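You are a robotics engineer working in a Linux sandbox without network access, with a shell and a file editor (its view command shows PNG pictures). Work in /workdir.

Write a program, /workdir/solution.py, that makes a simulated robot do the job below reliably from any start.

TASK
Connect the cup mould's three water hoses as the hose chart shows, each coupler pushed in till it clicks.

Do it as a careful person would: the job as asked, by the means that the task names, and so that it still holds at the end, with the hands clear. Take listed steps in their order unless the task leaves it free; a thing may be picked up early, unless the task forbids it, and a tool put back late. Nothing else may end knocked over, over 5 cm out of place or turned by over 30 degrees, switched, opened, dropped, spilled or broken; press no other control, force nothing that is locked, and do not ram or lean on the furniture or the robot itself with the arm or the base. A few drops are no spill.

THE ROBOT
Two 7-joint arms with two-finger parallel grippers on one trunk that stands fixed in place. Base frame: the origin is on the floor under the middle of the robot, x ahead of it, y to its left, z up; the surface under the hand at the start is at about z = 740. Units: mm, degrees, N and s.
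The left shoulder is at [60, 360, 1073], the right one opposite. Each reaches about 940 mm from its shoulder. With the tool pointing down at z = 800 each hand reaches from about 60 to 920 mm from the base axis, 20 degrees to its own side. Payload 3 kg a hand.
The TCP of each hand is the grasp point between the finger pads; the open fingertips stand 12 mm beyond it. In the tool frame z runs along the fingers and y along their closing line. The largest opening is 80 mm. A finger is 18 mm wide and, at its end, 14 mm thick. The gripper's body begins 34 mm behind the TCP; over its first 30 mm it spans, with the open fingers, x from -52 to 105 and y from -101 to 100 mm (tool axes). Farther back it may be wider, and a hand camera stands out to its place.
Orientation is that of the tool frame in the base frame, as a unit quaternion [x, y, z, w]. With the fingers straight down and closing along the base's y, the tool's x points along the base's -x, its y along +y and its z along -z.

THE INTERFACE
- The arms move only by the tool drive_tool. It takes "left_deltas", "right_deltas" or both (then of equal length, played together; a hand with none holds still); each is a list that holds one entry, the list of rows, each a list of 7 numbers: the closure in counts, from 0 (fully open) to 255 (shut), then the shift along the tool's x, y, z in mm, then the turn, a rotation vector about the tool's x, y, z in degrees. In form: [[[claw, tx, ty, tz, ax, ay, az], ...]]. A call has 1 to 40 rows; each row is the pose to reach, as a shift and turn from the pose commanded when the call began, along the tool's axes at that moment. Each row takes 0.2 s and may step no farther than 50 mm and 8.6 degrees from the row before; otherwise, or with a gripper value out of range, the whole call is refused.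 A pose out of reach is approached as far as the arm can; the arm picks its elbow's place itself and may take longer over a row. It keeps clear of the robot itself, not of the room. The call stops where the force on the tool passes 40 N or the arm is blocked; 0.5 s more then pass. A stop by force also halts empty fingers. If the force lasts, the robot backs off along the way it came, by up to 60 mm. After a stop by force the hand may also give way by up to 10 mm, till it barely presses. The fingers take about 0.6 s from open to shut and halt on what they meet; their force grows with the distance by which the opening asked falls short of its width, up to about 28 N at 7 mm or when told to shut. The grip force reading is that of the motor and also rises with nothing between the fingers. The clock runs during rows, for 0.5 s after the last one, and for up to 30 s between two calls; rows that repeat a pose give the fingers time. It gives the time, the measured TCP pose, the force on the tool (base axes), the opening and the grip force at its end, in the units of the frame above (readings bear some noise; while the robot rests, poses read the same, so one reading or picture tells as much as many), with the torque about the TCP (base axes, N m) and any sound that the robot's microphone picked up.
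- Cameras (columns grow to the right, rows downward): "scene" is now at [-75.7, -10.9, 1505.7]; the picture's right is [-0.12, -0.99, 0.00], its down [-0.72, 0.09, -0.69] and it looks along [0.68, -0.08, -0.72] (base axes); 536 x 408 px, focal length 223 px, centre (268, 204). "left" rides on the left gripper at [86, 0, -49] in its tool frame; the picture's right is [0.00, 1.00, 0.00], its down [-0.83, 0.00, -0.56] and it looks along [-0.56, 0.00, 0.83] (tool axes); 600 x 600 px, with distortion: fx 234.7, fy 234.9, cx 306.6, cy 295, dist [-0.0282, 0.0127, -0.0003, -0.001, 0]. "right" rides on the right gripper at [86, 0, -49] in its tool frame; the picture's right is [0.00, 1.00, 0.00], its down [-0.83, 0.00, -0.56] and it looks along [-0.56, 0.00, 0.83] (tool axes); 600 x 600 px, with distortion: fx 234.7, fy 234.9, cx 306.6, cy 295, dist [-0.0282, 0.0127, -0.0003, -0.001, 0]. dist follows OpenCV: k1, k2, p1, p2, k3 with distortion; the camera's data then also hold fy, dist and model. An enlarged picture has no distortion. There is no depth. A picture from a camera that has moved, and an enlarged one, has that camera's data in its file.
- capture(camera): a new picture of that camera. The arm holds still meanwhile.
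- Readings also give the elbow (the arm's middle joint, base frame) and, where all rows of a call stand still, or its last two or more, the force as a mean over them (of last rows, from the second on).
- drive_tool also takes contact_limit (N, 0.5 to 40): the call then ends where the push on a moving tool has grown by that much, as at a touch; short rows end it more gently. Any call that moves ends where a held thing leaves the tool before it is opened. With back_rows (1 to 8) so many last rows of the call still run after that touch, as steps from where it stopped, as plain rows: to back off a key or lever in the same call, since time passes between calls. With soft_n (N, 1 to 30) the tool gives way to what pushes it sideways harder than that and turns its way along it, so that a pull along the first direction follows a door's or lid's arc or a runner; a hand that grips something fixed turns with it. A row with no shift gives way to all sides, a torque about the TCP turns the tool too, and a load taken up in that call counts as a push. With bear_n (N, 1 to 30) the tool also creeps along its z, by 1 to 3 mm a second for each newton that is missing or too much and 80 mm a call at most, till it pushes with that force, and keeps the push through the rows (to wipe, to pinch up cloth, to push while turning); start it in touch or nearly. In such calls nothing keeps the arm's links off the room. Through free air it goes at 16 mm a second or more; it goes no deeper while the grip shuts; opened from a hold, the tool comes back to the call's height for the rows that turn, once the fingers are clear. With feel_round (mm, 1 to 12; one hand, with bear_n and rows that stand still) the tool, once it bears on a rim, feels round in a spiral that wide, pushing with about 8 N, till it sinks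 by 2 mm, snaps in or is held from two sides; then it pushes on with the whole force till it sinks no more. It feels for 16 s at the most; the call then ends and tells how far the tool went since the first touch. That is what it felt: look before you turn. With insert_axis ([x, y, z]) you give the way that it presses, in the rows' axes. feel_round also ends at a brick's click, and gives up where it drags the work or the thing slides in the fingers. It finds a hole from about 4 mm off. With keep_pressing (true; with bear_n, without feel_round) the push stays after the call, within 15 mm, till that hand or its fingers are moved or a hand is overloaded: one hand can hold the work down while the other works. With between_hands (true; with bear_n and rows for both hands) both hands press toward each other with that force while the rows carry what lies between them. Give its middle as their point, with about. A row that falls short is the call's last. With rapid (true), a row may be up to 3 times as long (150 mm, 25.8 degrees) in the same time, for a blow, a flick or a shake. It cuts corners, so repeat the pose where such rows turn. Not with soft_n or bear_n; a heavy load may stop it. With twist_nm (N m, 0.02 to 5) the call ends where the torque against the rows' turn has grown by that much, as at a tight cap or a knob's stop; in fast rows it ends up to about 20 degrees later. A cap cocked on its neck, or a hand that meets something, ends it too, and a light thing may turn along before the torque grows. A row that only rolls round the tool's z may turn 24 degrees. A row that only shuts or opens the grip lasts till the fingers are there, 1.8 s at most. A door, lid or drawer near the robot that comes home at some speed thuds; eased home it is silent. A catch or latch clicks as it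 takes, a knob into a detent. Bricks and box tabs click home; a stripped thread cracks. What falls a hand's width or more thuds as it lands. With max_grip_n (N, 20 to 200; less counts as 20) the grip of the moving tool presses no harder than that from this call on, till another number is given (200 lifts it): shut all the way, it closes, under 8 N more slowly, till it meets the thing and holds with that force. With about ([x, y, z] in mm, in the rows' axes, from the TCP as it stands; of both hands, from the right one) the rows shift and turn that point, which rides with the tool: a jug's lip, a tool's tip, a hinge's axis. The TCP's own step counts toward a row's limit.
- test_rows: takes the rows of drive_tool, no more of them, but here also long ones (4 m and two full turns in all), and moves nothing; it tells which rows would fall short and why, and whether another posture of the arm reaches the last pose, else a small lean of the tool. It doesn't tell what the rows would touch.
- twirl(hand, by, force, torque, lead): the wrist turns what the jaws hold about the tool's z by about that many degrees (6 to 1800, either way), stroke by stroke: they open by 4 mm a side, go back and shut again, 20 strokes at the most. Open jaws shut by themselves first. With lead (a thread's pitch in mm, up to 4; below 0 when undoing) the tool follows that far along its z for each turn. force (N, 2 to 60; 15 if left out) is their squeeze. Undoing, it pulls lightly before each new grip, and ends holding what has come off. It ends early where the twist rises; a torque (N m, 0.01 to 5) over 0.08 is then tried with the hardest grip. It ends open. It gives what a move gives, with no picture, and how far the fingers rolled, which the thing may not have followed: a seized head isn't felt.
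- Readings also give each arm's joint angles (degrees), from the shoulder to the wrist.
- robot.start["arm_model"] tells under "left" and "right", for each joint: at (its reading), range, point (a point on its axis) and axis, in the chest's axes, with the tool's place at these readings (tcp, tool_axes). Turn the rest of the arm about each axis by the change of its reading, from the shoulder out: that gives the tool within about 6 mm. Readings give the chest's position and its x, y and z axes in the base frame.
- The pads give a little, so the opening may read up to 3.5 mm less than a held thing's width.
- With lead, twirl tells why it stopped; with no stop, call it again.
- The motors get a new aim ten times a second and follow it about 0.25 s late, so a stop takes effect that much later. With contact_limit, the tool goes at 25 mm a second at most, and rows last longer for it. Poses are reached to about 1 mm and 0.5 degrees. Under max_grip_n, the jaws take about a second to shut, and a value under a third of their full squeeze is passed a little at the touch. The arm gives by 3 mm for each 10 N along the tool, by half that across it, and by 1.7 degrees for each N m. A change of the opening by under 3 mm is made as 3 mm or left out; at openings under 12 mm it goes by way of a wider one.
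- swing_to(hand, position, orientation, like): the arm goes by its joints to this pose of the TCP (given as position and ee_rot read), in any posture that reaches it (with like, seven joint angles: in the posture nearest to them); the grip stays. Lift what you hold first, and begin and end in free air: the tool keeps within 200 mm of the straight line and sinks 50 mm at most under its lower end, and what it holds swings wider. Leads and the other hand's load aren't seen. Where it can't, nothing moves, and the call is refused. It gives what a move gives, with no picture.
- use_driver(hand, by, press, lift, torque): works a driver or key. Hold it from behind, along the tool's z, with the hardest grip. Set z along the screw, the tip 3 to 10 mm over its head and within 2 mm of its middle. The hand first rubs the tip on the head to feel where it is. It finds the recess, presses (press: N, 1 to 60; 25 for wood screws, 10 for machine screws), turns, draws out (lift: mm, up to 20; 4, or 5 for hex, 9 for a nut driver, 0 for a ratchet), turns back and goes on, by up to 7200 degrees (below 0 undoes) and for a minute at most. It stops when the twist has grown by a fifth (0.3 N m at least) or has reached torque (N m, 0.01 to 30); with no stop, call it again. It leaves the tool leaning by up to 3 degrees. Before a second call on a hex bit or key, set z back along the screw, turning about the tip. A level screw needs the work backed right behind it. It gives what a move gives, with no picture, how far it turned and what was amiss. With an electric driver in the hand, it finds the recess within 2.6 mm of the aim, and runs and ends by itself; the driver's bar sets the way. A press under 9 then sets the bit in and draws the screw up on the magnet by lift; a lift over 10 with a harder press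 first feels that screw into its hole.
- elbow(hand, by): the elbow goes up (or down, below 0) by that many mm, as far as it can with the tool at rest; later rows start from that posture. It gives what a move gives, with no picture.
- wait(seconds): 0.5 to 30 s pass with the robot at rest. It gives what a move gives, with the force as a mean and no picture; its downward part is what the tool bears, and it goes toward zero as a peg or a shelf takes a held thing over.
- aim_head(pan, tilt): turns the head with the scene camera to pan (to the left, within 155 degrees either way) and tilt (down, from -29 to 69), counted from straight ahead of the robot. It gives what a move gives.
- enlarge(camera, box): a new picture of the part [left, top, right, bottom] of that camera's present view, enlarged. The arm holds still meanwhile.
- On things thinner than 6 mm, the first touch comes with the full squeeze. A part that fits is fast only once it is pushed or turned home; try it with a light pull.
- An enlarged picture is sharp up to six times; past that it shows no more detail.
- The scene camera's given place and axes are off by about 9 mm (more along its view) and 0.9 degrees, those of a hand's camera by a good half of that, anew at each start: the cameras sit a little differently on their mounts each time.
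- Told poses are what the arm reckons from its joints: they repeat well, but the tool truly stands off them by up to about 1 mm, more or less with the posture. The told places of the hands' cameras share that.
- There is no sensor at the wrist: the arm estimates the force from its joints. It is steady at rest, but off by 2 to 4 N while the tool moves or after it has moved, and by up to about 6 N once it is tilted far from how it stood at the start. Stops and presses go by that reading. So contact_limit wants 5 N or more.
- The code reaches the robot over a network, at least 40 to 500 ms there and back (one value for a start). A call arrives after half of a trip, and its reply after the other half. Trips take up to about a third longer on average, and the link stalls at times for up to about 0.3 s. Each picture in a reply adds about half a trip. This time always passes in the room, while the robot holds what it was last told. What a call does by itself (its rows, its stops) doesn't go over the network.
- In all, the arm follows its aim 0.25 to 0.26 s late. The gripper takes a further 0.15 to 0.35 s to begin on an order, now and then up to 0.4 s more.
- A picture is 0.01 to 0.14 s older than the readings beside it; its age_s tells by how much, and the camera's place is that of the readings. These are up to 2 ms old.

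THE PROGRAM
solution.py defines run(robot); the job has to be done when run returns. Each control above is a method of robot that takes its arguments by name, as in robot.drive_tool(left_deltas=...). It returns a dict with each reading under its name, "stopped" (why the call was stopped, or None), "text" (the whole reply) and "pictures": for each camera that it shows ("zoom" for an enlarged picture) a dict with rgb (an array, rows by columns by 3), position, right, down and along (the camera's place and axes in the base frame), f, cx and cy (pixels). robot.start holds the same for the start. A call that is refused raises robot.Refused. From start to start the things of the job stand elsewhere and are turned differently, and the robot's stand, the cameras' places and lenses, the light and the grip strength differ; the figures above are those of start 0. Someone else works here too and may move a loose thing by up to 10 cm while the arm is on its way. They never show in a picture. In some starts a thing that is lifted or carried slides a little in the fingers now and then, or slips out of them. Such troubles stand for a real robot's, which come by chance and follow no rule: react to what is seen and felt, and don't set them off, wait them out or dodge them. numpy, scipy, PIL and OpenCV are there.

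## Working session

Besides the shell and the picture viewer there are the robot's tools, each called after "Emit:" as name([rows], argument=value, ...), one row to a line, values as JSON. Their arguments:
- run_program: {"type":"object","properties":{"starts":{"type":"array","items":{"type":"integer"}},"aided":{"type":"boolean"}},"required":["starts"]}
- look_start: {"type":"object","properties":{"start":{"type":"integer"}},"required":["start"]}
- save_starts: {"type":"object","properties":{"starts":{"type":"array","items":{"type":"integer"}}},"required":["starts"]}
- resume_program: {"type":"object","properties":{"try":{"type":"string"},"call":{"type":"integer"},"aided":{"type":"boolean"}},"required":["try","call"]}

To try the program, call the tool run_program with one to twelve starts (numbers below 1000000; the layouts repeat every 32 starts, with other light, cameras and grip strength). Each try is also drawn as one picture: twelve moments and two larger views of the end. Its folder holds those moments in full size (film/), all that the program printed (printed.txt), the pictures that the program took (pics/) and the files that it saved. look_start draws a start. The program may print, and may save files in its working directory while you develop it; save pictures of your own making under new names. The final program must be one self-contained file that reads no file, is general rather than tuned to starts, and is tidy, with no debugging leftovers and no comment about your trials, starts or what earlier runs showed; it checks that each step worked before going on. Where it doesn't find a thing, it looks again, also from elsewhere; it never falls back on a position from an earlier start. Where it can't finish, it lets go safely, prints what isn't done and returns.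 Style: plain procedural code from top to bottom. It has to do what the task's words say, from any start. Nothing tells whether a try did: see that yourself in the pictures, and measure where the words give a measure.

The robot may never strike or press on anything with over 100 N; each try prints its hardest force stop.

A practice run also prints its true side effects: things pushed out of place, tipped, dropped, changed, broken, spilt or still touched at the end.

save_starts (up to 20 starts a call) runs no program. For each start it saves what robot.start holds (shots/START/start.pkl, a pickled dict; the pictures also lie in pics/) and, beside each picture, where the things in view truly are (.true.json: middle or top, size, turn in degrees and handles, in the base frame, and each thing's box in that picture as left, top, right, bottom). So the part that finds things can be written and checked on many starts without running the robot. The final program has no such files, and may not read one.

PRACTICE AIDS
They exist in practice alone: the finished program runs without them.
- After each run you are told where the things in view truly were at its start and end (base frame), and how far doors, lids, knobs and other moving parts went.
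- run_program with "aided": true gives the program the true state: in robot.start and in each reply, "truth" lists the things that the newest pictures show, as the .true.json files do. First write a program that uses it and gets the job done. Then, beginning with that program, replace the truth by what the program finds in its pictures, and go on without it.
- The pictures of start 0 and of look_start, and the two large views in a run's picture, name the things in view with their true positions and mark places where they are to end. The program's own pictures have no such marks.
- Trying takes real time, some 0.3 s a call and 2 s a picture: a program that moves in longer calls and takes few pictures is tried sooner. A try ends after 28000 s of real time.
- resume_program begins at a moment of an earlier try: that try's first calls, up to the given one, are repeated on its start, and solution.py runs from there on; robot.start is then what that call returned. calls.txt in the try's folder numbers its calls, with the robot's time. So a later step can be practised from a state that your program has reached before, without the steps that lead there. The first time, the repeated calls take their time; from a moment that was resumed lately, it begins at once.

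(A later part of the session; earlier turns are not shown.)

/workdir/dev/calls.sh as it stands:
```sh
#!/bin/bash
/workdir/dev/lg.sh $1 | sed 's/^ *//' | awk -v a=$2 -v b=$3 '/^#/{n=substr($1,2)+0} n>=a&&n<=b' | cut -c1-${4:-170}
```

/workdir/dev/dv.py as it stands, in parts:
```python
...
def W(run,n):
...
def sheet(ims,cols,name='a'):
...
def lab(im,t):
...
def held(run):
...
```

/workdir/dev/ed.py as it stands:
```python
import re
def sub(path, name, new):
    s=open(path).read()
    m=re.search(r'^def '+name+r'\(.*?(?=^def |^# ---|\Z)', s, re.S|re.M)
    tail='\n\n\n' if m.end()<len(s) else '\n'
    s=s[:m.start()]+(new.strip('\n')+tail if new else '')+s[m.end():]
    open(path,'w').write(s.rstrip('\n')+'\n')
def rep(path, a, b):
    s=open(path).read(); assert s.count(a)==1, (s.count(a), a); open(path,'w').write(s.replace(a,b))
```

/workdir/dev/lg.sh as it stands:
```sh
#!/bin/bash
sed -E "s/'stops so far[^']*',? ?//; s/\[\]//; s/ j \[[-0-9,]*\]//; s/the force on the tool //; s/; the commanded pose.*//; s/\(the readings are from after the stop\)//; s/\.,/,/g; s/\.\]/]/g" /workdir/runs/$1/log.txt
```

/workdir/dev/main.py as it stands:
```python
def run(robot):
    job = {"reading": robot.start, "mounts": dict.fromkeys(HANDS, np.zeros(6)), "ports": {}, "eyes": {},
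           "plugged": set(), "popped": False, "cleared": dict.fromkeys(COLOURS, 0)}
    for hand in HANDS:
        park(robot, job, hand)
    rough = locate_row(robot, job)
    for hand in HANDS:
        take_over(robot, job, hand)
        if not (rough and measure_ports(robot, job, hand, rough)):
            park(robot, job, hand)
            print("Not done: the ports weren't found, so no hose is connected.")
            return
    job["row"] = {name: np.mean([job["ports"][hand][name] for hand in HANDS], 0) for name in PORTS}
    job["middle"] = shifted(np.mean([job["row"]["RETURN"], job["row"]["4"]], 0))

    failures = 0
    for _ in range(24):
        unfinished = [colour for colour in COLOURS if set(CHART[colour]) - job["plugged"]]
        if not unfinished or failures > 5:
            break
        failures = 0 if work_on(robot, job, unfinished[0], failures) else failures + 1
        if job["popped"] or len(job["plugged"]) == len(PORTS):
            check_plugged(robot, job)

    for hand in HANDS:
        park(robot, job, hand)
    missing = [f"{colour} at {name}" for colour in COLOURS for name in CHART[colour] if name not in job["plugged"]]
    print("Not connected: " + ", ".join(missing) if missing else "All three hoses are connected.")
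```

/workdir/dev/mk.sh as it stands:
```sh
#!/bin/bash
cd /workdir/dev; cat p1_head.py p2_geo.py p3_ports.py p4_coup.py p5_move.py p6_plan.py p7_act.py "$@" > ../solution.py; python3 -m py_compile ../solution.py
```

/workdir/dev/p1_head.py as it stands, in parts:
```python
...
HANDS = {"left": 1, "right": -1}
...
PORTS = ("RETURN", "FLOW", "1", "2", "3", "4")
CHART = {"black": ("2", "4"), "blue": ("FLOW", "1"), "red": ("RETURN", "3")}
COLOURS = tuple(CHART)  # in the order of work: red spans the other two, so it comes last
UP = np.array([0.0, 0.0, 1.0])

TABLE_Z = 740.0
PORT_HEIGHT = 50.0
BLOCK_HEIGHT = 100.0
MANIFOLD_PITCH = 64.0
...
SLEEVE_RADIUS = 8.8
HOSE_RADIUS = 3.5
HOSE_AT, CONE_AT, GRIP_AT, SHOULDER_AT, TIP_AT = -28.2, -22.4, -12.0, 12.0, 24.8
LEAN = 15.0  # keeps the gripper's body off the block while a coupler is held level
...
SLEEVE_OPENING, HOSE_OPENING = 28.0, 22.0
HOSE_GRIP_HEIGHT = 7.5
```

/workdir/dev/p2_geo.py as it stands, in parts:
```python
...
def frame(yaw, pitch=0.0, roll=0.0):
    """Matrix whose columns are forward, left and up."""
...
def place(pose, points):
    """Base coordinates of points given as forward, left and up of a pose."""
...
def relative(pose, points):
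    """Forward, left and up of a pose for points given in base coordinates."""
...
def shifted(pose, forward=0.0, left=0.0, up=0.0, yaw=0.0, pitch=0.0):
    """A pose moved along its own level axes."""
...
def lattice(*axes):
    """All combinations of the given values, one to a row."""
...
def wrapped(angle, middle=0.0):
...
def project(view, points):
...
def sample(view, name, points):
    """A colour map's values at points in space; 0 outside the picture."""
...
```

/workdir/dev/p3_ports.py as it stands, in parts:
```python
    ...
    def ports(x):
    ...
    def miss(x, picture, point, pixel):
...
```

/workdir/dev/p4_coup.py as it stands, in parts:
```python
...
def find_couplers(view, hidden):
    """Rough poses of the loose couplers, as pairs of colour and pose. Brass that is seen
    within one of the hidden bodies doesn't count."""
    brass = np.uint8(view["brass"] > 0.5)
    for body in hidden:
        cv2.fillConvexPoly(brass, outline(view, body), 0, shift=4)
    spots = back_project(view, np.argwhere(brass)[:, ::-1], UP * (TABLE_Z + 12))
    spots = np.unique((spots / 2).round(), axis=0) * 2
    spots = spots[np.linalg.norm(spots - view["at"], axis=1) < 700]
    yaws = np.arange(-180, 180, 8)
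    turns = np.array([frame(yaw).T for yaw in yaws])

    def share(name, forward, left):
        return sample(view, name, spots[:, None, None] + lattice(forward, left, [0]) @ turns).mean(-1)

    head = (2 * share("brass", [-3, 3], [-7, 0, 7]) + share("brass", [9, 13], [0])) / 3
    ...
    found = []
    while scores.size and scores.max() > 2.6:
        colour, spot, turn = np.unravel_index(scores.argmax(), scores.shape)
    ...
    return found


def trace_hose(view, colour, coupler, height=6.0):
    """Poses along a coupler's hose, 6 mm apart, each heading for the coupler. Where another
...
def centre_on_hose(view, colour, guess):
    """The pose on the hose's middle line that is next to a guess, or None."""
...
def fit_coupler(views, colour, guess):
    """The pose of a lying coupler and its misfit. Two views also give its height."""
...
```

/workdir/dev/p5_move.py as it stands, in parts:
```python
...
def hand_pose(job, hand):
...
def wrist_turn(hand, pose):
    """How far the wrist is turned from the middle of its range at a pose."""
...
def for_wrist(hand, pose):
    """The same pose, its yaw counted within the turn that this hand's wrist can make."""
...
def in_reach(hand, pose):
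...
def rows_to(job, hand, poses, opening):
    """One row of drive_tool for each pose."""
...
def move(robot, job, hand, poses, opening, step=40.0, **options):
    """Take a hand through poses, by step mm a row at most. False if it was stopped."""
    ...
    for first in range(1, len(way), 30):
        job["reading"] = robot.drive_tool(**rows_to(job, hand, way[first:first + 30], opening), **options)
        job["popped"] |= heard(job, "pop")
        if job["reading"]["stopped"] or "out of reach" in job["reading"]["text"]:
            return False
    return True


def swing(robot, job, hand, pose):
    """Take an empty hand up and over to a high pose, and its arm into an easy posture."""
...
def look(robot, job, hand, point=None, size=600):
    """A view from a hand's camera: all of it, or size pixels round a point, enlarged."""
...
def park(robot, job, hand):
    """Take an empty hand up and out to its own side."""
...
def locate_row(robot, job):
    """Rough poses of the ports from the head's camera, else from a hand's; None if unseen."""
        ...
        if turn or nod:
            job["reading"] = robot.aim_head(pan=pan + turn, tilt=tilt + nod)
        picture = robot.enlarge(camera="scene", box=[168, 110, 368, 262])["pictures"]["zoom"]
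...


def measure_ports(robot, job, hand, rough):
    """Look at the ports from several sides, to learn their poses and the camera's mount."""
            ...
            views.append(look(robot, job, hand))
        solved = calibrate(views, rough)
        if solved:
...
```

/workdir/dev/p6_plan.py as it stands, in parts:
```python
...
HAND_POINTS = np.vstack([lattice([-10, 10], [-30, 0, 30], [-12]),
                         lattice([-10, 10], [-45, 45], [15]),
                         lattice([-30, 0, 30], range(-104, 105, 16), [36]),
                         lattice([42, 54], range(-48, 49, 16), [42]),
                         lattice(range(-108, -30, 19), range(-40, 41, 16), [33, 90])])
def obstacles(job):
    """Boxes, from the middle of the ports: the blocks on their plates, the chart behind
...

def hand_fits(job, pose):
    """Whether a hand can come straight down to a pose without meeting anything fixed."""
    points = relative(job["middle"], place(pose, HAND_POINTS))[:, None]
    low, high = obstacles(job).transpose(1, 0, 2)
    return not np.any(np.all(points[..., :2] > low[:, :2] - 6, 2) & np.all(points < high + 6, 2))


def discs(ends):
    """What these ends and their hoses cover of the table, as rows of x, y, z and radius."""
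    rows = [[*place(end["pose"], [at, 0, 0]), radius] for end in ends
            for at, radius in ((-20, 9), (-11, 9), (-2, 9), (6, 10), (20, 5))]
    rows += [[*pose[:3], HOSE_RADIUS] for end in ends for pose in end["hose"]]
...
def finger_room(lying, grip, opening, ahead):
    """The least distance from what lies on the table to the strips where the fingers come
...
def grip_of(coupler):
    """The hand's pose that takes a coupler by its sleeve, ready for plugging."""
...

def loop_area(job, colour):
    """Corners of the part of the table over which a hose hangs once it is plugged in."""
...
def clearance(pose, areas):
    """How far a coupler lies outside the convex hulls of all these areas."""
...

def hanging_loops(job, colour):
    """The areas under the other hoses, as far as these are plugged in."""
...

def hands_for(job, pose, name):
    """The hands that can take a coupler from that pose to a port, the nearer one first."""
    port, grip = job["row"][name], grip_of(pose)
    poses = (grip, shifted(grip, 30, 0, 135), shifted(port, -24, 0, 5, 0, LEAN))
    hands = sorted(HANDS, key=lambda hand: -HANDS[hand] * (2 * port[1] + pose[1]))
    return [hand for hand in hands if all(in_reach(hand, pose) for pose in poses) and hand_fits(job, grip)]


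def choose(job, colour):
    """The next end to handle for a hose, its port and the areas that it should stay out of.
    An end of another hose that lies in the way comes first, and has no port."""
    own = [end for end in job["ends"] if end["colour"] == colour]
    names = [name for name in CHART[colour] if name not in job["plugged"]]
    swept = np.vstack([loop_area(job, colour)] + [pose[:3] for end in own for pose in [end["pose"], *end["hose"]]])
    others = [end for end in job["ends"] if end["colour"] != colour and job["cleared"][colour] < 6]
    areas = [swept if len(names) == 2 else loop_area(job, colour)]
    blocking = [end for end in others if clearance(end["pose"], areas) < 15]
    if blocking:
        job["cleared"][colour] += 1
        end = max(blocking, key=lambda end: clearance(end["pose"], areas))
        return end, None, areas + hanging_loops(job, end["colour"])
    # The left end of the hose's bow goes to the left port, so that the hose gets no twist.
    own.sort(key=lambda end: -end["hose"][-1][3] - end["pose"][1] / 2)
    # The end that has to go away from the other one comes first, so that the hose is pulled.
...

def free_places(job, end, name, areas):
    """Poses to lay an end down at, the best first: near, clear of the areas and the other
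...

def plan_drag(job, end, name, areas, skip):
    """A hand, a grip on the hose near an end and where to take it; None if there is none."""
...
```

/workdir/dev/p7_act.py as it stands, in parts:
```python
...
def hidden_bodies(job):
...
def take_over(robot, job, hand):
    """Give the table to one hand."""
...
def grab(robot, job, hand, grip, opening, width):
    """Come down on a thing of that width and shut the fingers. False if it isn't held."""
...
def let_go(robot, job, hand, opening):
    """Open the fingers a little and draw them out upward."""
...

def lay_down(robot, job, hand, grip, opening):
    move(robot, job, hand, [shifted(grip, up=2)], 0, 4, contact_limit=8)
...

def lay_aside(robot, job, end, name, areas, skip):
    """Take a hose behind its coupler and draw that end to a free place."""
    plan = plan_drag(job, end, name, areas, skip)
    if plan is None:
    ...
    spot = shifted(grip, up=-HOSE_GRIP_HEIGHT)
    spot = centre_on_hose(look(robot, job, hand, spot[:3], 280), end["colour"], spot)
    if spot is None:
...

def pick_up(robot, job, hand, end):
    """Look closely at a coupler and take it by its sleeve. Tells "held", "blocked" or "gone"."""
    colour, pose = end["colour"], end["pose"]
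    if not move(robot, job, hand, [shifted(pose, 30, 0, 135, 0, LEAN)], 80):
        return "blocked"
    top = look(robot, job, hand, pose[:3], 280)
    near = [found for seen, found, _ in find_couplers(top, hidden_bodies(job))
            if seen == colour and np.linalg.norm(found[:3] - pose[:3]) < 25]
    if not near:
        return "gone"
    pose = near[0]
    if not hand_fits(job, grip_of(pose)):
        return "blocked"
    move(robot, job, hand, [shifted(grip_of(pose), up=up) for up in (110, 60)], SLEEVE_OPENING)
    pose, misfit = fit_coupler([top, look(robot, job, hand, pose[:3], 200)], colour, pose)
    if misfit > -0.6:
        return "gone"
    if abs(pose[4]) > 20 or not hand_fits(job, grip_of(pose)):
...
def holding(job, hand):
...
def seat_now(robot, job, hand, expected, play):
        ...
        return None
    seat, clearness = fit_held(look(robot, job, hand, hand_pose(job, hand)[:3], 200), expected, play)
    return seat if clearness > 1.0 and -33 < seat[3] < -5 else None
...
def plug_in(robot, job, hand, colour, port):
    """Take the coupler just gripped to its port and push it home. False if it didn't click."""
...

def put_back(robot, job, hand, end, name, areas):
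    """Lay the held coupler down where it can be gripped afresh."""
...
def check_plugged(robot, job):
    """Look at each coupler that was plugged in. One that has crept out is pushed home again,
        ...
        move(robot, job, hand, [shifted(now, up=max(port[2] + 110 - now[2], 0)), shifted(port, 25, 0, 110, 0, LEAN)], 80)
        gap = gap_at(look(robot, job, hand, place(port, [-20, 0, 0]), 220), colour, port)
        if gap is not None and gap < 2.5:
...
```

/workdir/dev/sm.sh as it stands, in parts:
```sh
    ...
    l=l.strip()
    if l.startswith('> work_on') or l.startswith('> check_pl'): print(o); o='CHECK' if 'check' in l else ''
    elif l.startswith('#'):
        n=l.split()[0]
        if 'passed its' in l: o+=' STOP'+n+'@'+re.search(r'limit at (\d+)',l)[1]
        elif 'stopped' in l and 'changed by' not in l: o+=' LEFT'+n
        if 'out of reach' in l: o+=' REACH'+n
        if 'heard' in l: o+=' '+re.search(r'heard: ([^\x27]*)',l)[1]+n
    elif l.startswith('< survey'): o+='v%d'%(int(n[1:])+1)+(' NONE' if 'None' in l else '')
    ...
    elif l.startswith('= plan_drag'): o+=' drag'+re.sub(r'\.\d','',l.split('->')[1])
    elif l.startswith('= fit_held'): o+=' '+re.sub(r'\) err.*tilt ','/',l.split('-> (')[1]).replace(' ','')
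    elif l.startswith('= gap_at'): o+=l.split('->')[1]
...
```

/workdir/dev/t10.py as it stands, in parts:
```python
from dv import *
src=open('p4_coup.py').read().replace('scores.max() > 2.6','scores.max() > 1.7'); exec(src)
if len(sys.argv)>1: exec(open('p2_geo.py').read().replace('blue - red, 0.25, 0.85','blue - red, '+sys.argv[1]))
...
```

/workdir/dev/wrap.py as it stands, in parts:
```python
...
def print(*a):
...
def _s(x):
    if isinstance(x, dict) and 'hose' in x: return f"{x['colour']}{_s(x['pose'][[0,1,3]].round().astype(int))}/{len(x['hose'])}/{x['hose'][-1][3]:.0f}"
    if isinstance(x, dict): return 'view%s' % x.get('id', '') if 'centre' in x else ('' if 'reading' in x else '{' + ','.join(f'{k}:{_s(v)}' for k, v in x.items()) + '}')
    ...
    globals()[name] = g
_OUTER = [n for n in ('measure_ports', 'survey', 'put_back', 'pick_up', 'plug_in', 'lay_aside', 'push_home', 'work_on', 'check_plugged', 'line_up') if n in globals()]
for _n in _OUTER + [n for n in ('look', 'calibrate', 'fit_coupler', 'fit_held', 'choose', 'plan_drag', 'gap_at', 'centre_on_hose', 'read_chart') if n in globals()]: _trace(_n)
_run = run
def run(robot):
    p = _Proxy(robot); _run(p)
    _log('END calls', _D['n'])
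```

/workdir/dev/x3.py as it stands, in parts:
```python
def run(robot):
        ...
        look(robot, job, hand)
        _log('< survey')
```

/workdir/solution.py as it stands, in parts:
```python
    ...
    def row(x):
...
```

```bash
cd /workdir/dev && python3 - <<'EOF'
from ed import *
rep('p4_coup.py','scores.max() > 2.6','scores.max() > 2.4')
rep('p5_move.py','''        job["reading"] = robot.drive_tool(**rows_to(job, hand, way[first:first + 30], opening), **options)
''','''        try:
            job["reading"] = robot.drive_tool(**rows_to(job, hand, way[first:first + 30], opening), **options)
        except robot.Refused:
            return False
''')
rep('p5_move.py','tilt=tilt + nod)','tilt=min(tilt + nod, 69))')

sub('p6_plan.py','hand_fits','''
def hand_fits(job, pose):
    """Whether a hand can come straight down to a pose without meeting anything fixed or a
    hose that hangs between its ports."""
    points = place(pose, HAND_POINTS)
    if np.any(cdist(points[points[:, 2] < TABLE_Z + HANGING_HEIGHT, :2], job["hanging"][:, :2]) < 13):
        return False
    points = relative(job["middle"], points)[:, None]
    low, high = obstacles(job).transpose(1, 0, 2)
    return not np.any(np.all(points[..., :2] > low[:, :2] - 6, 2) & np.all(points < high + 6, 2))
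''')
sub('p6_plan.py','hands_for','''
def hands_for(job, pose, name):
    """The hands that can take a coupler from that pose to a port, the nearer one first. The
    wrist has to turn it the way that leaves its hose untwisted."""
    port, grip = job["row"][name], grip_of(pose)
    way = (grip, shifted(grip, 30, 0, 135), shifted(port, -24, 0, 5, 0, LEAN))
    return [hand for hand in sorted(HANDS, key=lambda hand: -HANDS[hand] * (2 * port[1] + pose[1]))
            if all(in_reach(hand, each) and np.allclose(for_wrist(hand, each), each) for each in way)
            and hand_fits(job, grip)]


def can_lift(job, end):
    """Whether an end can be picked up as it lies. The more often it was drawn about in
    vain, the less room is asked for."""
    pose, drags = end["pose"], job["drags"].count(end["port"])
    return (end["seen"] and misses_near(job, pose) < 2
            and clearance(pose, hanging_loops(job)) > -15 * max(drags - 1, 0)
            and finger_room(discs(job["ends"]), grip_of(pose), SLEEVE_OPENING, 30) > 1 - 2 * max(drags - 1, 0))


def misses_near(job, pose):
    return sum(np.linalg.norm(miss[:2] - pose[:2]) < 15 for miss in job["misses"])
''')
sub('p6_plan.py','hanging_loops','''
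def open_ports(job, colour):
    return [name for name in CHART[colour] if name not in job["plugged"]]


def hanging_loops(job):
    """The areas under the hoses that are plugged in at both ends."""
    return [loop_area(job, colour) for colour in CHART if not open_ports(job, colour)]
''')
sub('p6_plan.py','choose','''
def blockers(job, colour):
    """The ends of other hoses over which this one would hang, the outermost first."""
    depths = [(-clearance(end["pose"], [loop_area(job, colour)]), index) for index, end in enumerate(job["ends"])]
    ends = [job["ends"][index] for depth, index in sorted(depths) if depth > -15]
    return [end for end in ends if end["colour"] != colour and end["seen"]]


def next_colour(job):
    """The hose to go on with: the one that is begun, else the one that is least blocked. The
    one that spans the others comes last."""
    return min((colour for colour in CHART if open_ports(job, colour)),
               key=lambda colour: (colour == OUTER, len(open_ports(job, colour)),
                                   sum(end["colour"] != OUTER for end in blockers(job, colour))))


def options(job):
    """What could be done next, the best first: an end, whether to "clear" it out of the way,
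    "turn" it toward the ports or "plug" it in, and the areas that it should stay out of."""
    colour, loops = next_colour(job), hanging_loops(job)
    own = [end for end in job["ends"] if end["colour"] == colour]
    area = loop_area(job, colour)
    swept = np.vstack([area] + [np.vstack([end["pose"][:3], end["hose"][:, :3]]) for end in own])
    steps = [(end, "clear", loops + [each]) for end in blockers(job, colour) for each in (swept, area)]
    steps += [(end, "turn", loops) for end in sorted(own, key=lambda end: end["pose"][0])
              if not end["seen"] or len(own) == 2 and abs(end["pose"][3]) > 110]
    steps = [step for step in steps if job["drags"].count(step[0]["port"]) < 4 and len(job["misses"]) < 4]
    # The end that has to go away from the other one comes first, so that the hose is pulled.
    pulls = [np.linalg.norm(job["row"][end["port"]][:2] - other["pose"][:2]) for end, other in zip(own, own[::-1])]
    steps += [(own[index], "plug", loops) for index in np.argsort(pulls)[::-1]]
    return steps + [(end, "clear", loops + [swept]) for end in job["ends"]
                    if end["colour"] != colour and clearance(end["pose"], [swept]) < 30]
''')
sub('p6_plan.py','free_places','''
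def free_places(job, end, aim, areas):
    """Poses to lay an end down at, the best first: near, clear of the areas and the other
    hoses and within its own hose's length. Unless the aim is only to clear it away, they are
    fit for taking it to its port."""
    pose, colour = end["pose"], end["colour"]
    yaw = pose[3] + np.clip(np.clip(pose[3], -50, 50) - pose[3], -110, 110)
    spots = place(job["middle"], lattice(range(-250, -90, 15), range(-395, 396, 15), [SLEEVE_RADIUS - PORT_HEIGHT]))
    unstrained = place(pose, [-100, 0, 0]) + frame(yaw) @ [100, 0, 0]
    costs = np.abs(np.linalg.norm(spots - unstrained, axis=1) - 50)
    if aim == "plug":
        costs += 0.6 * np.linalg.norm(spots - place(job["row"][end["port"]], [-110, 0, 0]), axis=1)
    others = discs([dict(other, hose=[]) if other["colour"] == colour else other
                    for other in job["ends"] if other["port"] != end["port"]])
    costs += 8 * (42 - np.min(cdist(spots, others[:, :3]) - others[:, 3], 1, initial=42))
    for name in job["plugged"] & set(CHART[colour]):
        costs[np.linalg.norm(spots - place(job["row"][name], [-40, 0, 0]), axis=1) > span(job, colour) / 2 + 175] = np.inf
    for index in np.argsort(costs)[:np.isfinite(costs).sum()]:
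        goal = np.r_[spots[index], yaw, 0]
        if clearance(goal, areas) > 40 and (aim != "plug" or hands_for(job, shifted(goal, 20), end["port"])):
            yield goal
''')
sub('p6_plan.py','loop_area','''
def span(job, colour):
    return np.linalg.norm(np.subtract(*[job["row"][name] for name in CHART[colour]]))


def loop_area(job, colour):
    """Corners of the part of the table over which a hose hangs once it is plugged in."""
    corners = [[0, -15, 0], [0, 15, 0], [span(job, colour) / 4 - 195, 0, 0]]
    return np.vstack([place(job["row"][name], corners) for name in CHART[colour]])
''')
sub('p6_plan.py','plan_drag','''
def hose_grips(job, end):
    """Poses on an end's hose with room for the fingers, those near the coupler first."""
    hose, lying, loops = end["hose"], discs(job["ends"]), hanging_loops(job)
    grips = []
    for index in range(3, min(len(hose) - 2, 34)):
        grip = np.r_[hose[index, :3], hose[index - 1:index + 3, 3].mean(), 0]
        room = finger_room(lying, grip, HOSE_OPENING, 10)
        if room > -5 and not misses_near(job, grip):
            grips.append((index + 8 * max(3 - room, 0) + max(-20 - clearance(grip, loops), 0), grip))
    return [grip for _, grip in sorted(grips, key=lambda pair: pair[0])]


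def plan_drag(job, end, aim, areas):
    """A hand, its pose for gripping the hose near an end and the pose to take it to, or None."""
    goals = list(itertools.islice(free_places(job, end, aim, areas), 40))

    def possible(hand, pose):
        return (in_reach(hand, pose) and abs(wrist_turn(hand, pose)) < 155 and hand_fits(job, pose)
                and relative(job["middle"], pose)[0] > -TABLE_DEPTH)

    for spot in hose_grips(job, end):
        grips = [(hand, shifted(spot, up=HOSE_GRIP_HEIGHT, yaw=flip))
                 for hand in sorted(HANDS, key=lambda hand: -HANDS[hand] * spot[1])
                 for flip in sorted((0, 180), key=lambda flip: abs(wrapped(spot[3] + flip)))]
        grips = [(hand, grip) for hand, grip in grips if possible(hand, grip)]
        for goal, (hand, grip) in itertools.product(goals, grips):
            moved = np.r_[place(goal, relative(end["pose"], grip))[:2], grip[2], grip[3] + goal[3] - end["pose"][3], 0]
            if all(possible(hand, pose) for pose in np.linspace(moved, grip, 8)):
                return hand, grip, moved
    return None
''')
rep('p1_head.py','''COLOURS = tuple(CHART)  # in the order of work: red spans the other two, so it comes last
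''','''COLOURS = tuple(CHART)
OUTER = "red"  # this hose spans the other two
''')
rep('p1_head.py','''PORT_HEIGHT = 50.0
''','''TABLE_DEPTH = 330.0  # from the ports to the front edge
PORT_HEIGHT = 50.0
HANGING_HEIGHT = 36.0  # of a hose that is plugged in at both ends
''')

sub('p7_act.py','survey','''
def ends_of(job, view, colour, poses):
    """The loose ends of a hose whose couplers are seen at these poses, each with its port.
    For a hidden coupler stands the place to which the hose can be followed from its mate."""
    names = open_ports(job, colour)
    ends = [{"pose": pose, "hose": trace_hose(view, colour, pose), "seen": True} for pose in poses[:len(names)]]
    if len(ends) == len(names) - 1:
        mates = poses + [shifted(job["row"][name], -SHOULDER_AT) for name in CHART[colour] if name not in names]
        hose = trace_hose(view, colour, mates[0])[::-1] + [0, 0, 0, 180, 0]
        ends.append({"pose": shifted(hose[0], -HOSE_AT), "hose": hose, "seen": False})
    # The left end of the hose's bow goes to the left port, so that the hose gets no twist.
    ends.sort(key=lambda end: end["hose"][0, 3] - end["hose"][-1, 3] - wrapped(end["pose"][3]) - end["pose"][1] / 2)
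    for end, name in zip(ends, names):
        end.update(colour=colour, port=name)
        end["pose"][3] = wrapped(end["pose"][3], 60 if name == CHART[colour][0] else -60)
    return ends


def survey(robot, job):
    """Note the loose ends and the hanging hoses as seen from above; from other sides too,
    till all couplers show."""
    hand, most = job["hand"], -1
    for back, left, up in ((190, 30, 250), (220, 220, 200), (250, -110, 200), (80, 120, 250)):
        swing(robot, job, hand, shifted(job["middle"], -back, left * HANDS[hand], up, 0, -15))
        view = look(robot, job, hand)
        found = [(colour, pose) for colour, pose, _ in find_couplers(view, hidden_bodies(job))
                 if np.all(np.abs(relative(job["middle"], pose)[:2] + [80, 0]) < [300, 480])]
        ends = [end for colour in CHART
                for end in ends_of(job, view, colour, [pose for seen, pose in found if seen == colour])]
        if most < 0:
            job["hanging"] = np.vstack([np.zeros((0, 5))] + [
                trace_hose(view, colour, shifted(job["row"][name], -SHOULDER_AT), HANGING_HEIGHT)
                for colour in CHART if not open_ports(job, colour) for name in CHART[colour]])
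        if sum(end["seen"] for end in ends) > most:
            job["ends"], most = ends, sum(end["seen"] for end in ends)
        if most + len(job["plugged"]) == len(PORTS):
            return
''')
sub('p7_act.py','lay_down','')
sub('p7_act.py','lay_aside','''
def drag(robot, job, colour, hand, grip, goal):
    """Take a hose behind its coupler and draw it to a goal. False if it didn't get there."""
    take_over(robot, job, hand)
    move(robot, job, hand, [shifted(grip, 40, 0, 125)], 80)
    spot = shifted(grip, up=-HOSE_GRIP_HEIGHT)
    spot = centre_on_hose(look(robot, job, hand, spot[:3], 280), colour, spot)
    if spot is None:
        return False
    grip = shifted(spot, up=HOSE_GRIP_HEIGHT)
    move(robot, job, hand, [shifted(grip, up=110)], HOSE_OPENING)
    if not grab(robot, job, hand, grip, HOSE_OPENING, 2 * HOSE_RADIUS):
        return False
    arrived = move(robot, job, hand, [shifted(grip, up=16), shifted(goal, up=24)], 0, 12)
    pose = hand_pose(job, hand)
    move(robot, job, hand, [shifted(pose, up=goal[2] + 2 - pose[2])], 0, 4, contact_limit=8)
    let_go(robot, job, hand, SLEEVE_OPENING)
    return arrived
''')
sub('p7_act.py','pick_up','''
def pick_up(robot, job, hand, end):
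    """Look closely at a coupler and take it by its sleeve. False if it isn't held."""
    colour, pose = end["colour"], end["pose"]
    if not move(robot, job, hand, [shifted(pose, 30, 0, 135, 0, LEAN)], 80):
        return False
    top = look(robot, job, hand, pose[:3], 280)
    near = [found for seen, found, _ in find_couplers(top, hidden_bodies(job))
            if seen == colour and np.linalg.norm(found[:3] - pose[:3]) < 25]
    if not near or not hand_fits(job, grip_of(near[0])):
        return False
    move(robot, job, hand, [shifted(grip_of(near[0]), up=up) for up in (110, 60)], SLEEVE_OPENING)
    pose, misfit = fit_coupler([top, look(robot, job, hand, near[0][:3], 200)], colour, near[0])
    if misfit > -0.6 or abs(pose[4]) > 20 or not hand_fits(job, grip_of(pose)):
        return False
    return grab(robot, job, hand, grip_of(pose), SLEEVE_OPENING, 2 * SLEEVE_RADIUS)
''')
sub('p7_act.py','put_back','''
def put_back(robot, job, hand, end):
    """Lay the held coupler down where it can be gripped afresh."""
    pose = hand_pose(job, hand)
    goals = (grip_of(goal) for goal in free_places(job, dict(end, pose=pose), "plug", hanging_loops(job)))
    grip = next((goal for goal in goals if in_reach(hand, goal)), grip_of(end["pose"]))
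    clear = shifted(pose, -25) if relative(job["middle"], pose)[0] > -50 else pose
    high = [np.r_[each[:2], TABLE_Z + 95, each[3], LEAN] for each in (clear, grip)]
    if move(robot, job, hand, [clear, *high, shifted(grip, up=30)], 0, 12):
        move(robot, job, hand, [shifted(grip, up=2)], 0, 4, contact_limit=8)


def connect(robot, job, hand, end):
    """Pick an end up and plug it into its port. False if it isn't plugged in."""
    take_over(robot, job, hand)
    if not pick_up(robot, job, hand, end):
        return False
    clicked = plug_in(robot, job, hand, end["colour"], job["ports"][hand][end["port"]])
    if clicked:
        job["plugged"].add(end["port"])
        job["drags"].clear()
    elif holding(job, hand):
        job["refused"].append(end["port"])
        put_back(robot, job, hand, end)
    let_go(robot, job, hand, SLEEVE_OPENING)
    return clicked
''')
sub('p7_act.py','work_on','''
def take_step(robot, job):
    """Plug the next end in, or first make room for it. False if the step failed; its place
    is then noted, so that something else is tried."""
    survey(robot, job)
    for end, aim, areas in options(job):
        hands = hands_for(job, end["pose"], end["port"]) if aim == "plug" and can_lift(job, end) else []
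        if hands:
            job["misses"].append(end["pose"])
            return connect(robot, job, hands[job["refused"].count(end["port"]) // 2 % len(hands)], end)
        plan = plan_drag(job, end, aim, areas)
        if plan:
            job["misses"].append(plan[1])
            job["drags"].append(end["port"])
            return drag(robot, job, end["colour"], *plan)
    job["drags"] += [end["port"] for end in job["ends"]]
    job["misses"].clear()
    return False
''')
open('main.py','w').write('''

def run(robot):
    job = {"reading": robot.start, "mounts": dict.fromkeys(HANDS, np.zeros(6)), "ports": {}, "eyes": {},
           "plugged": set(), "popped": False, "drags": [], "misses": [], "refused": []}
    for hand in HANDS:
        park(robot, job, hand)
    rough = locate_row(robot, job)
    for hand in HANDS:
        take_over(robot, job, hand)
        if not (rough and measure_ports(robot, job, hand, rough)):
            park(robot, job, hand)
            print("Not done: the ports weren't found, so no hose is connected.")
            return
    job["row"] = {name: np.mean([job["ports"][hand][name] for hand in HANDS], 0) for name in PORTS}
    job["middle"] = np.mean([job["row"]["RETURN"], job["row"]["4"]], 0)

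    failures = 0
    for _ in range(30):
        if take_step(robot, job):
            failures = 0
            job["misses"].clear()
        else:
            failures += 1
        if job["popped"] or len(job["plugged"]) == len(PORTS):
            check_plugged(robot, job)
        if len(job["plugged"]) == len(PORTS) or failures > 8:
            break

    for hand in HANDS:
        park(robot, job, hand)
    missing = [f"{colour} at {name}" for colour in CHART for name in open_ports(job, colour)]
    print("Not connected: " + ", ".join(missing) if missing else "All three hoses are connected.")
''')
rep('wrap.py',"'lay_aside', 'push_home', 'work_on', 'check_plugged', 'line_up'","'drag', 'push_home', 'take_step', 'check_plugged', 'connect'")
rep('wrap.py',"/{len(x['hose'])}/{x['hose'][-1][3]:.0f}\"","/{len(x['hose'])}{'' if x['seen'] else '?'}>{x['port'][0]}\"")
EOF
cat > sm.py <<'EOF'
import sys,re,subprocess,glob,os
V=os.environ.get('V')
runs=[]
for a in sys.argv[1:]: runs+=sorted((os.path.basename(r) for r in glob.glob('/workdir/runs/'+(a if 'start' in a else a+'_*'))),key=lambda r:int(r[9:]))
for run in runs:
    o='== '+run[9:]; n='#0'
    for l in subprocess.run(['/workdir/dev/lg.sh',run],capture_output=True,text=True).stdout.splitlines():
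        l=l.strip()
        if l.startswith('> take_step') or l.startswith('> check_pl'): o+=('\n' if V else ' | ')+('CHECK' if 'check' in l else ''); sv=[]
        elif l.startswith('#'):
            n=l.split()[0]
            if 'passed its' in l: o+=' STOP'+n+'@'+re.search(r'limit at (\d+)',l)[1]
            elif 'stopped' in l and 'changed by' not in l: o+=' LEFT'+n
            if 'out of reach' in l: o+=' REACH'+n
            if 'heard' in l:
                s=re.search(r'heard: ([^\x27]*)',l)[1]; o+=' '+s+n if V or s!='snap' else ' ok'
        elif l.startswith('< survey'): o+='%d'%(int(n[1:])+1)
        elif l.startswith('> connect'): a=l.split(); o+=' '+a[2][0]+':'+(a[3] if V else a[3][-1]); nh=0
        elif l.startswith('= plan_drag'):
            a=l.split(); o+=' '+a[3]+':'+(a[2]+re.sub(r'\.\d|,75\d[.\d]*|,0(?=\])','',l.split('->')[1]) if V else a[2][-1]+('?' if '?' in a[2] else '')+('=None' if 'None' in l else ''))
        elif l.startswith('= fit_held'):
            t=re.sub(r'\) err.*tilt ','/',l.split('-> (')[1]).replace(' ',''); s=eval(t.split(']')[0]+']'); c=float(re.match(r'-?[\d.]+',t.split(']')[1])[0]); nh+=1
            if V=='2' or c<1.15 or not -26<s[3]<-8: o+=' '+t
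            elif nh>2: o+=' again'
        elif l.startswith('= fit_coupler'):
            c=float(re.search(r'\] (-?[\d.]+)\)',l)[1])
            if c>-0.68: o+=f' fit{c}'
        elif l.startswith('= gap_at'):
            g=l.split('->')[1].strip()
            if V or g=='None' or abs(float(g))>1.5: o+=' '+g
        elif l.startswith('= centre_on') and 'None' in l: o+=' nohose'
        elif l.startswith('= calibrate') and '-> None' in l: o+=' nocal'
        elif l.startswith('<') and 'False' in l and l.split()[1] not in ('take_step','connect'): o+=' !'+l.split()[1]
        elif l.startswith('PRINT'): o+=' DONE' if 'All three' in l else ' '+l
        elif l.startswith('END'): o+=' '+l.split()[-1]
    print(o)
EOF
cat > t7.py <<'EOF'
from dv import *
import dv
K=2;ims=[]
for a in sys.argv[1:]:
  run=a.split(':')[0]
  for n in eval('['+a.split(':')[1]+']'):
    v=W(run,n); row=v['ports']; job=dict(row=row,middle=np.mean([row['RETURN'],row['4']],0),plugged=set(v['plugged']),drags=[],misses=[],hand='left')
    dv.swing=lambda *a:0; dv.look=lambda *a:v
    t=time.time(); survey(None,job)
    xs,ys=np.arange(60,-380,-K),np.arange(384,-384,-K)
    g=place(job['middle'],lattice(xs,ys,[-44])).reshape(len(xs),-1,3)
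    px=project(v,g).astype(np.float32); im=cv2.remap(v['picture']['rgb'][:,:,::-1].copy(),px[...,0],px[...,1],1)
    def P(p): q=relative(job['middle'],p); return (int((384-q[1])/K),int((60-q[0])/K))
    for h in job['hanging']: cv2.circle(im,P(h),1,(0,255,0),-1)
    for e in job['ends']: cv2.putText(im,e['port'][0]+('' if e['seen'] else '?'),P(shifted(e['pose'],35)),0,.4,(255,255,255))
    txt='nothing'
    for end,aim,areas in options(job):
        hands=hands_for(job,end['pose'],end['port']) if aim=='plug' and can_lift(job,end) else []
        plan=None if hands else plan_drag(job,end,aim,areas)
        if hands or plan:
            txt=f"{aim} {end['port']} {hands or plan[0]}"
            for a in areas: cv2.polylines(im,[cv2.convexHull(np.array([P(p) for p in a]))],True,(255,0,255))
            cv2.circle(im,P(end['pose']),12,(0,255,255))
            if plan: cv2.arrowedLine(im,P(plan[1]),P(plan[2]),(0,255,255),1); cv2.line(im,P(plan[2]),P(shifted(plan[2],60)),(255,255,255),1)
            break
    ims.append(lab(im,f'{run[9:]}:{n} {txt} {time.time()-t:.1f}s'))
sheet(ims,4)
EOF
python3 t7.py $(cat init.txt | cut -d' ' -f1-4,6-10) 012_start1:30 012_start22:30,43,72 012_start12:40,106,203
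```

```text
(no output)
```

View /workdir/v/a.png

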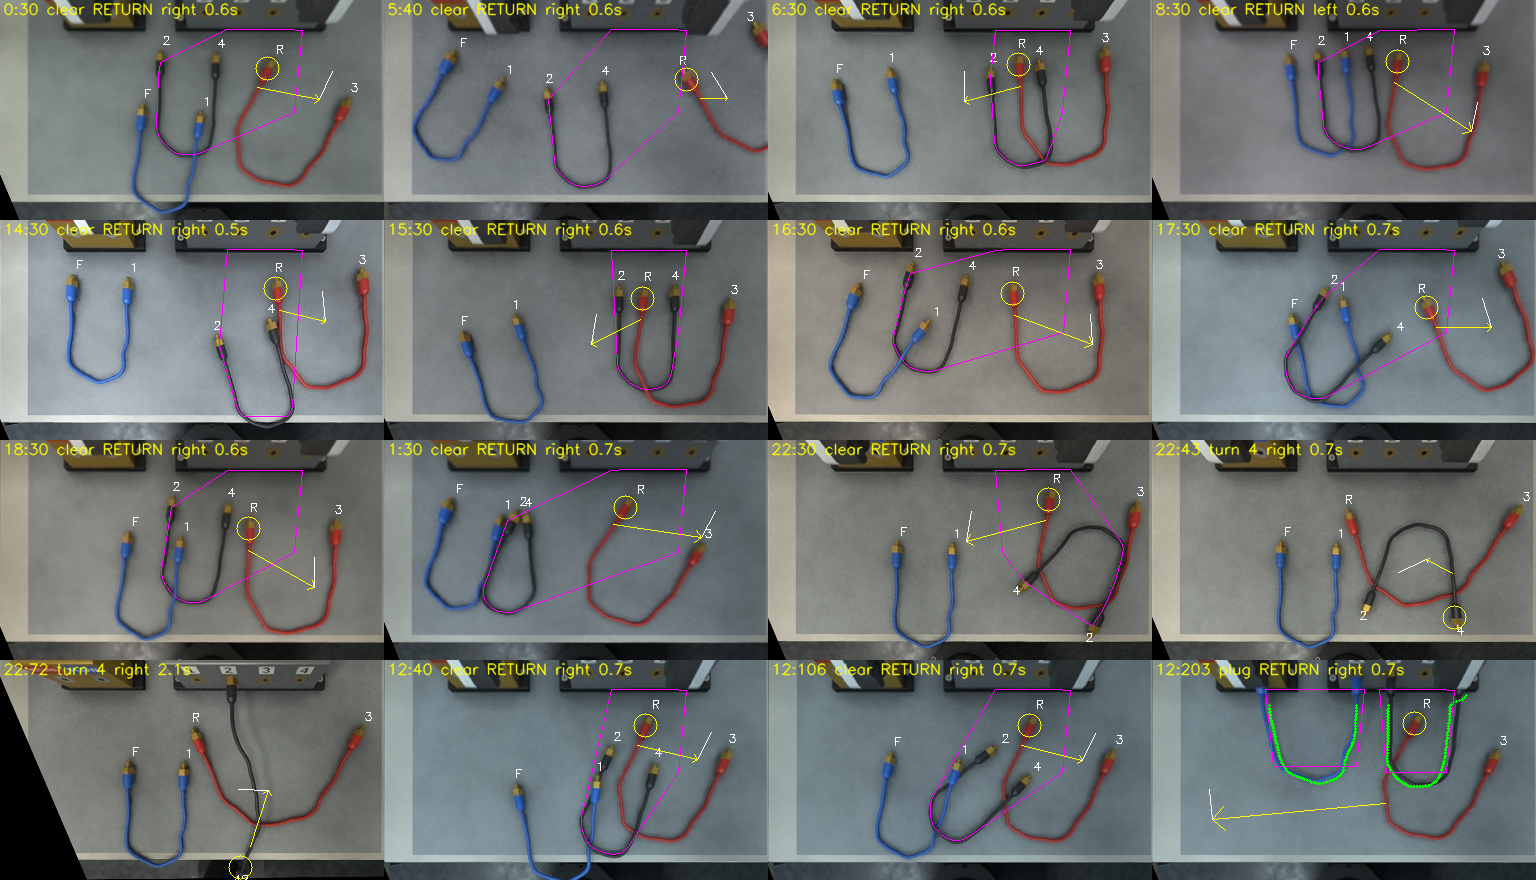

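```bash
cd /workdir/dev && python3 - <<'EOF'
from ed import *
rep('p7_act.py','''    ends.sort(key=lambda end: end["hose"][0, 3] - end["hose"][-1, 3] - wrapped(end["pose"][3]) - end["pose"][1] / 2)
    for end, name in zip(ends, names):
        end.update(colour=colour, port=name)
        end["pose"][3] = wrapped(end["pose"][3], 60 if name == CHART[colour][0] else -60)
''','''    ends.sort(key=lambda end: -np.sin(np.radians(end["hose"][:, 3].mean())) - end["pose"][1] / 300)
    for end, name in zip(ends, names):
        course = end["hose"][:, 3].mean()
        end["pose"][3] += wrapped(course, 90 if name == CHART[colour][0] else -90) - course
        covered = sum(sample(view, other, end["hose"][:, :3]).sum() for other in set(CHART) - {colour, OUTER})
        end.update(colour=colour, port=name, covered=covered)
''')
sub('p6_plan.py','next_colour','''
def next_colour(job):
    """The hose to go on with: the one that is begun, else the one that is least blocked and
    lies on top. The one that spans the others comes last."""
    return min((colour for colour in CHART if open_ports(job, colour)),
               key=lambda colour: (colour == OUTER, len(open_ports(job, colour)),
                                   sum(end["colour"] != OUTER for end in blockers(job, colour)),
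                                   sum(end["covered"] for end in job["ends"] if end["colour"] == colour)))
''')
rep('p6_plan.py','''    steps = [(end, "clear", loops + [each]) for end in blockers(job, colour) for each in (swept, area)]
''','''
    def clearing(end, area):
        return end, "clear", loops + [area] + [loop_area(job, other) for other in set(CHART) - {end["colour"], OUTER}]

    steps = [clearing(end, each) for end in blockers(job, colour) for each in (swept, area)]
''')
rep('p6_plan.py','''[(end, "clear", loops + [swept]) for end''','''[clearing(end, swept) for end''')
EOF
./mk.sh main.py wrap.py; python3 t7.py 012_start22:30 012_start12:40
```

```text
(no output)
```

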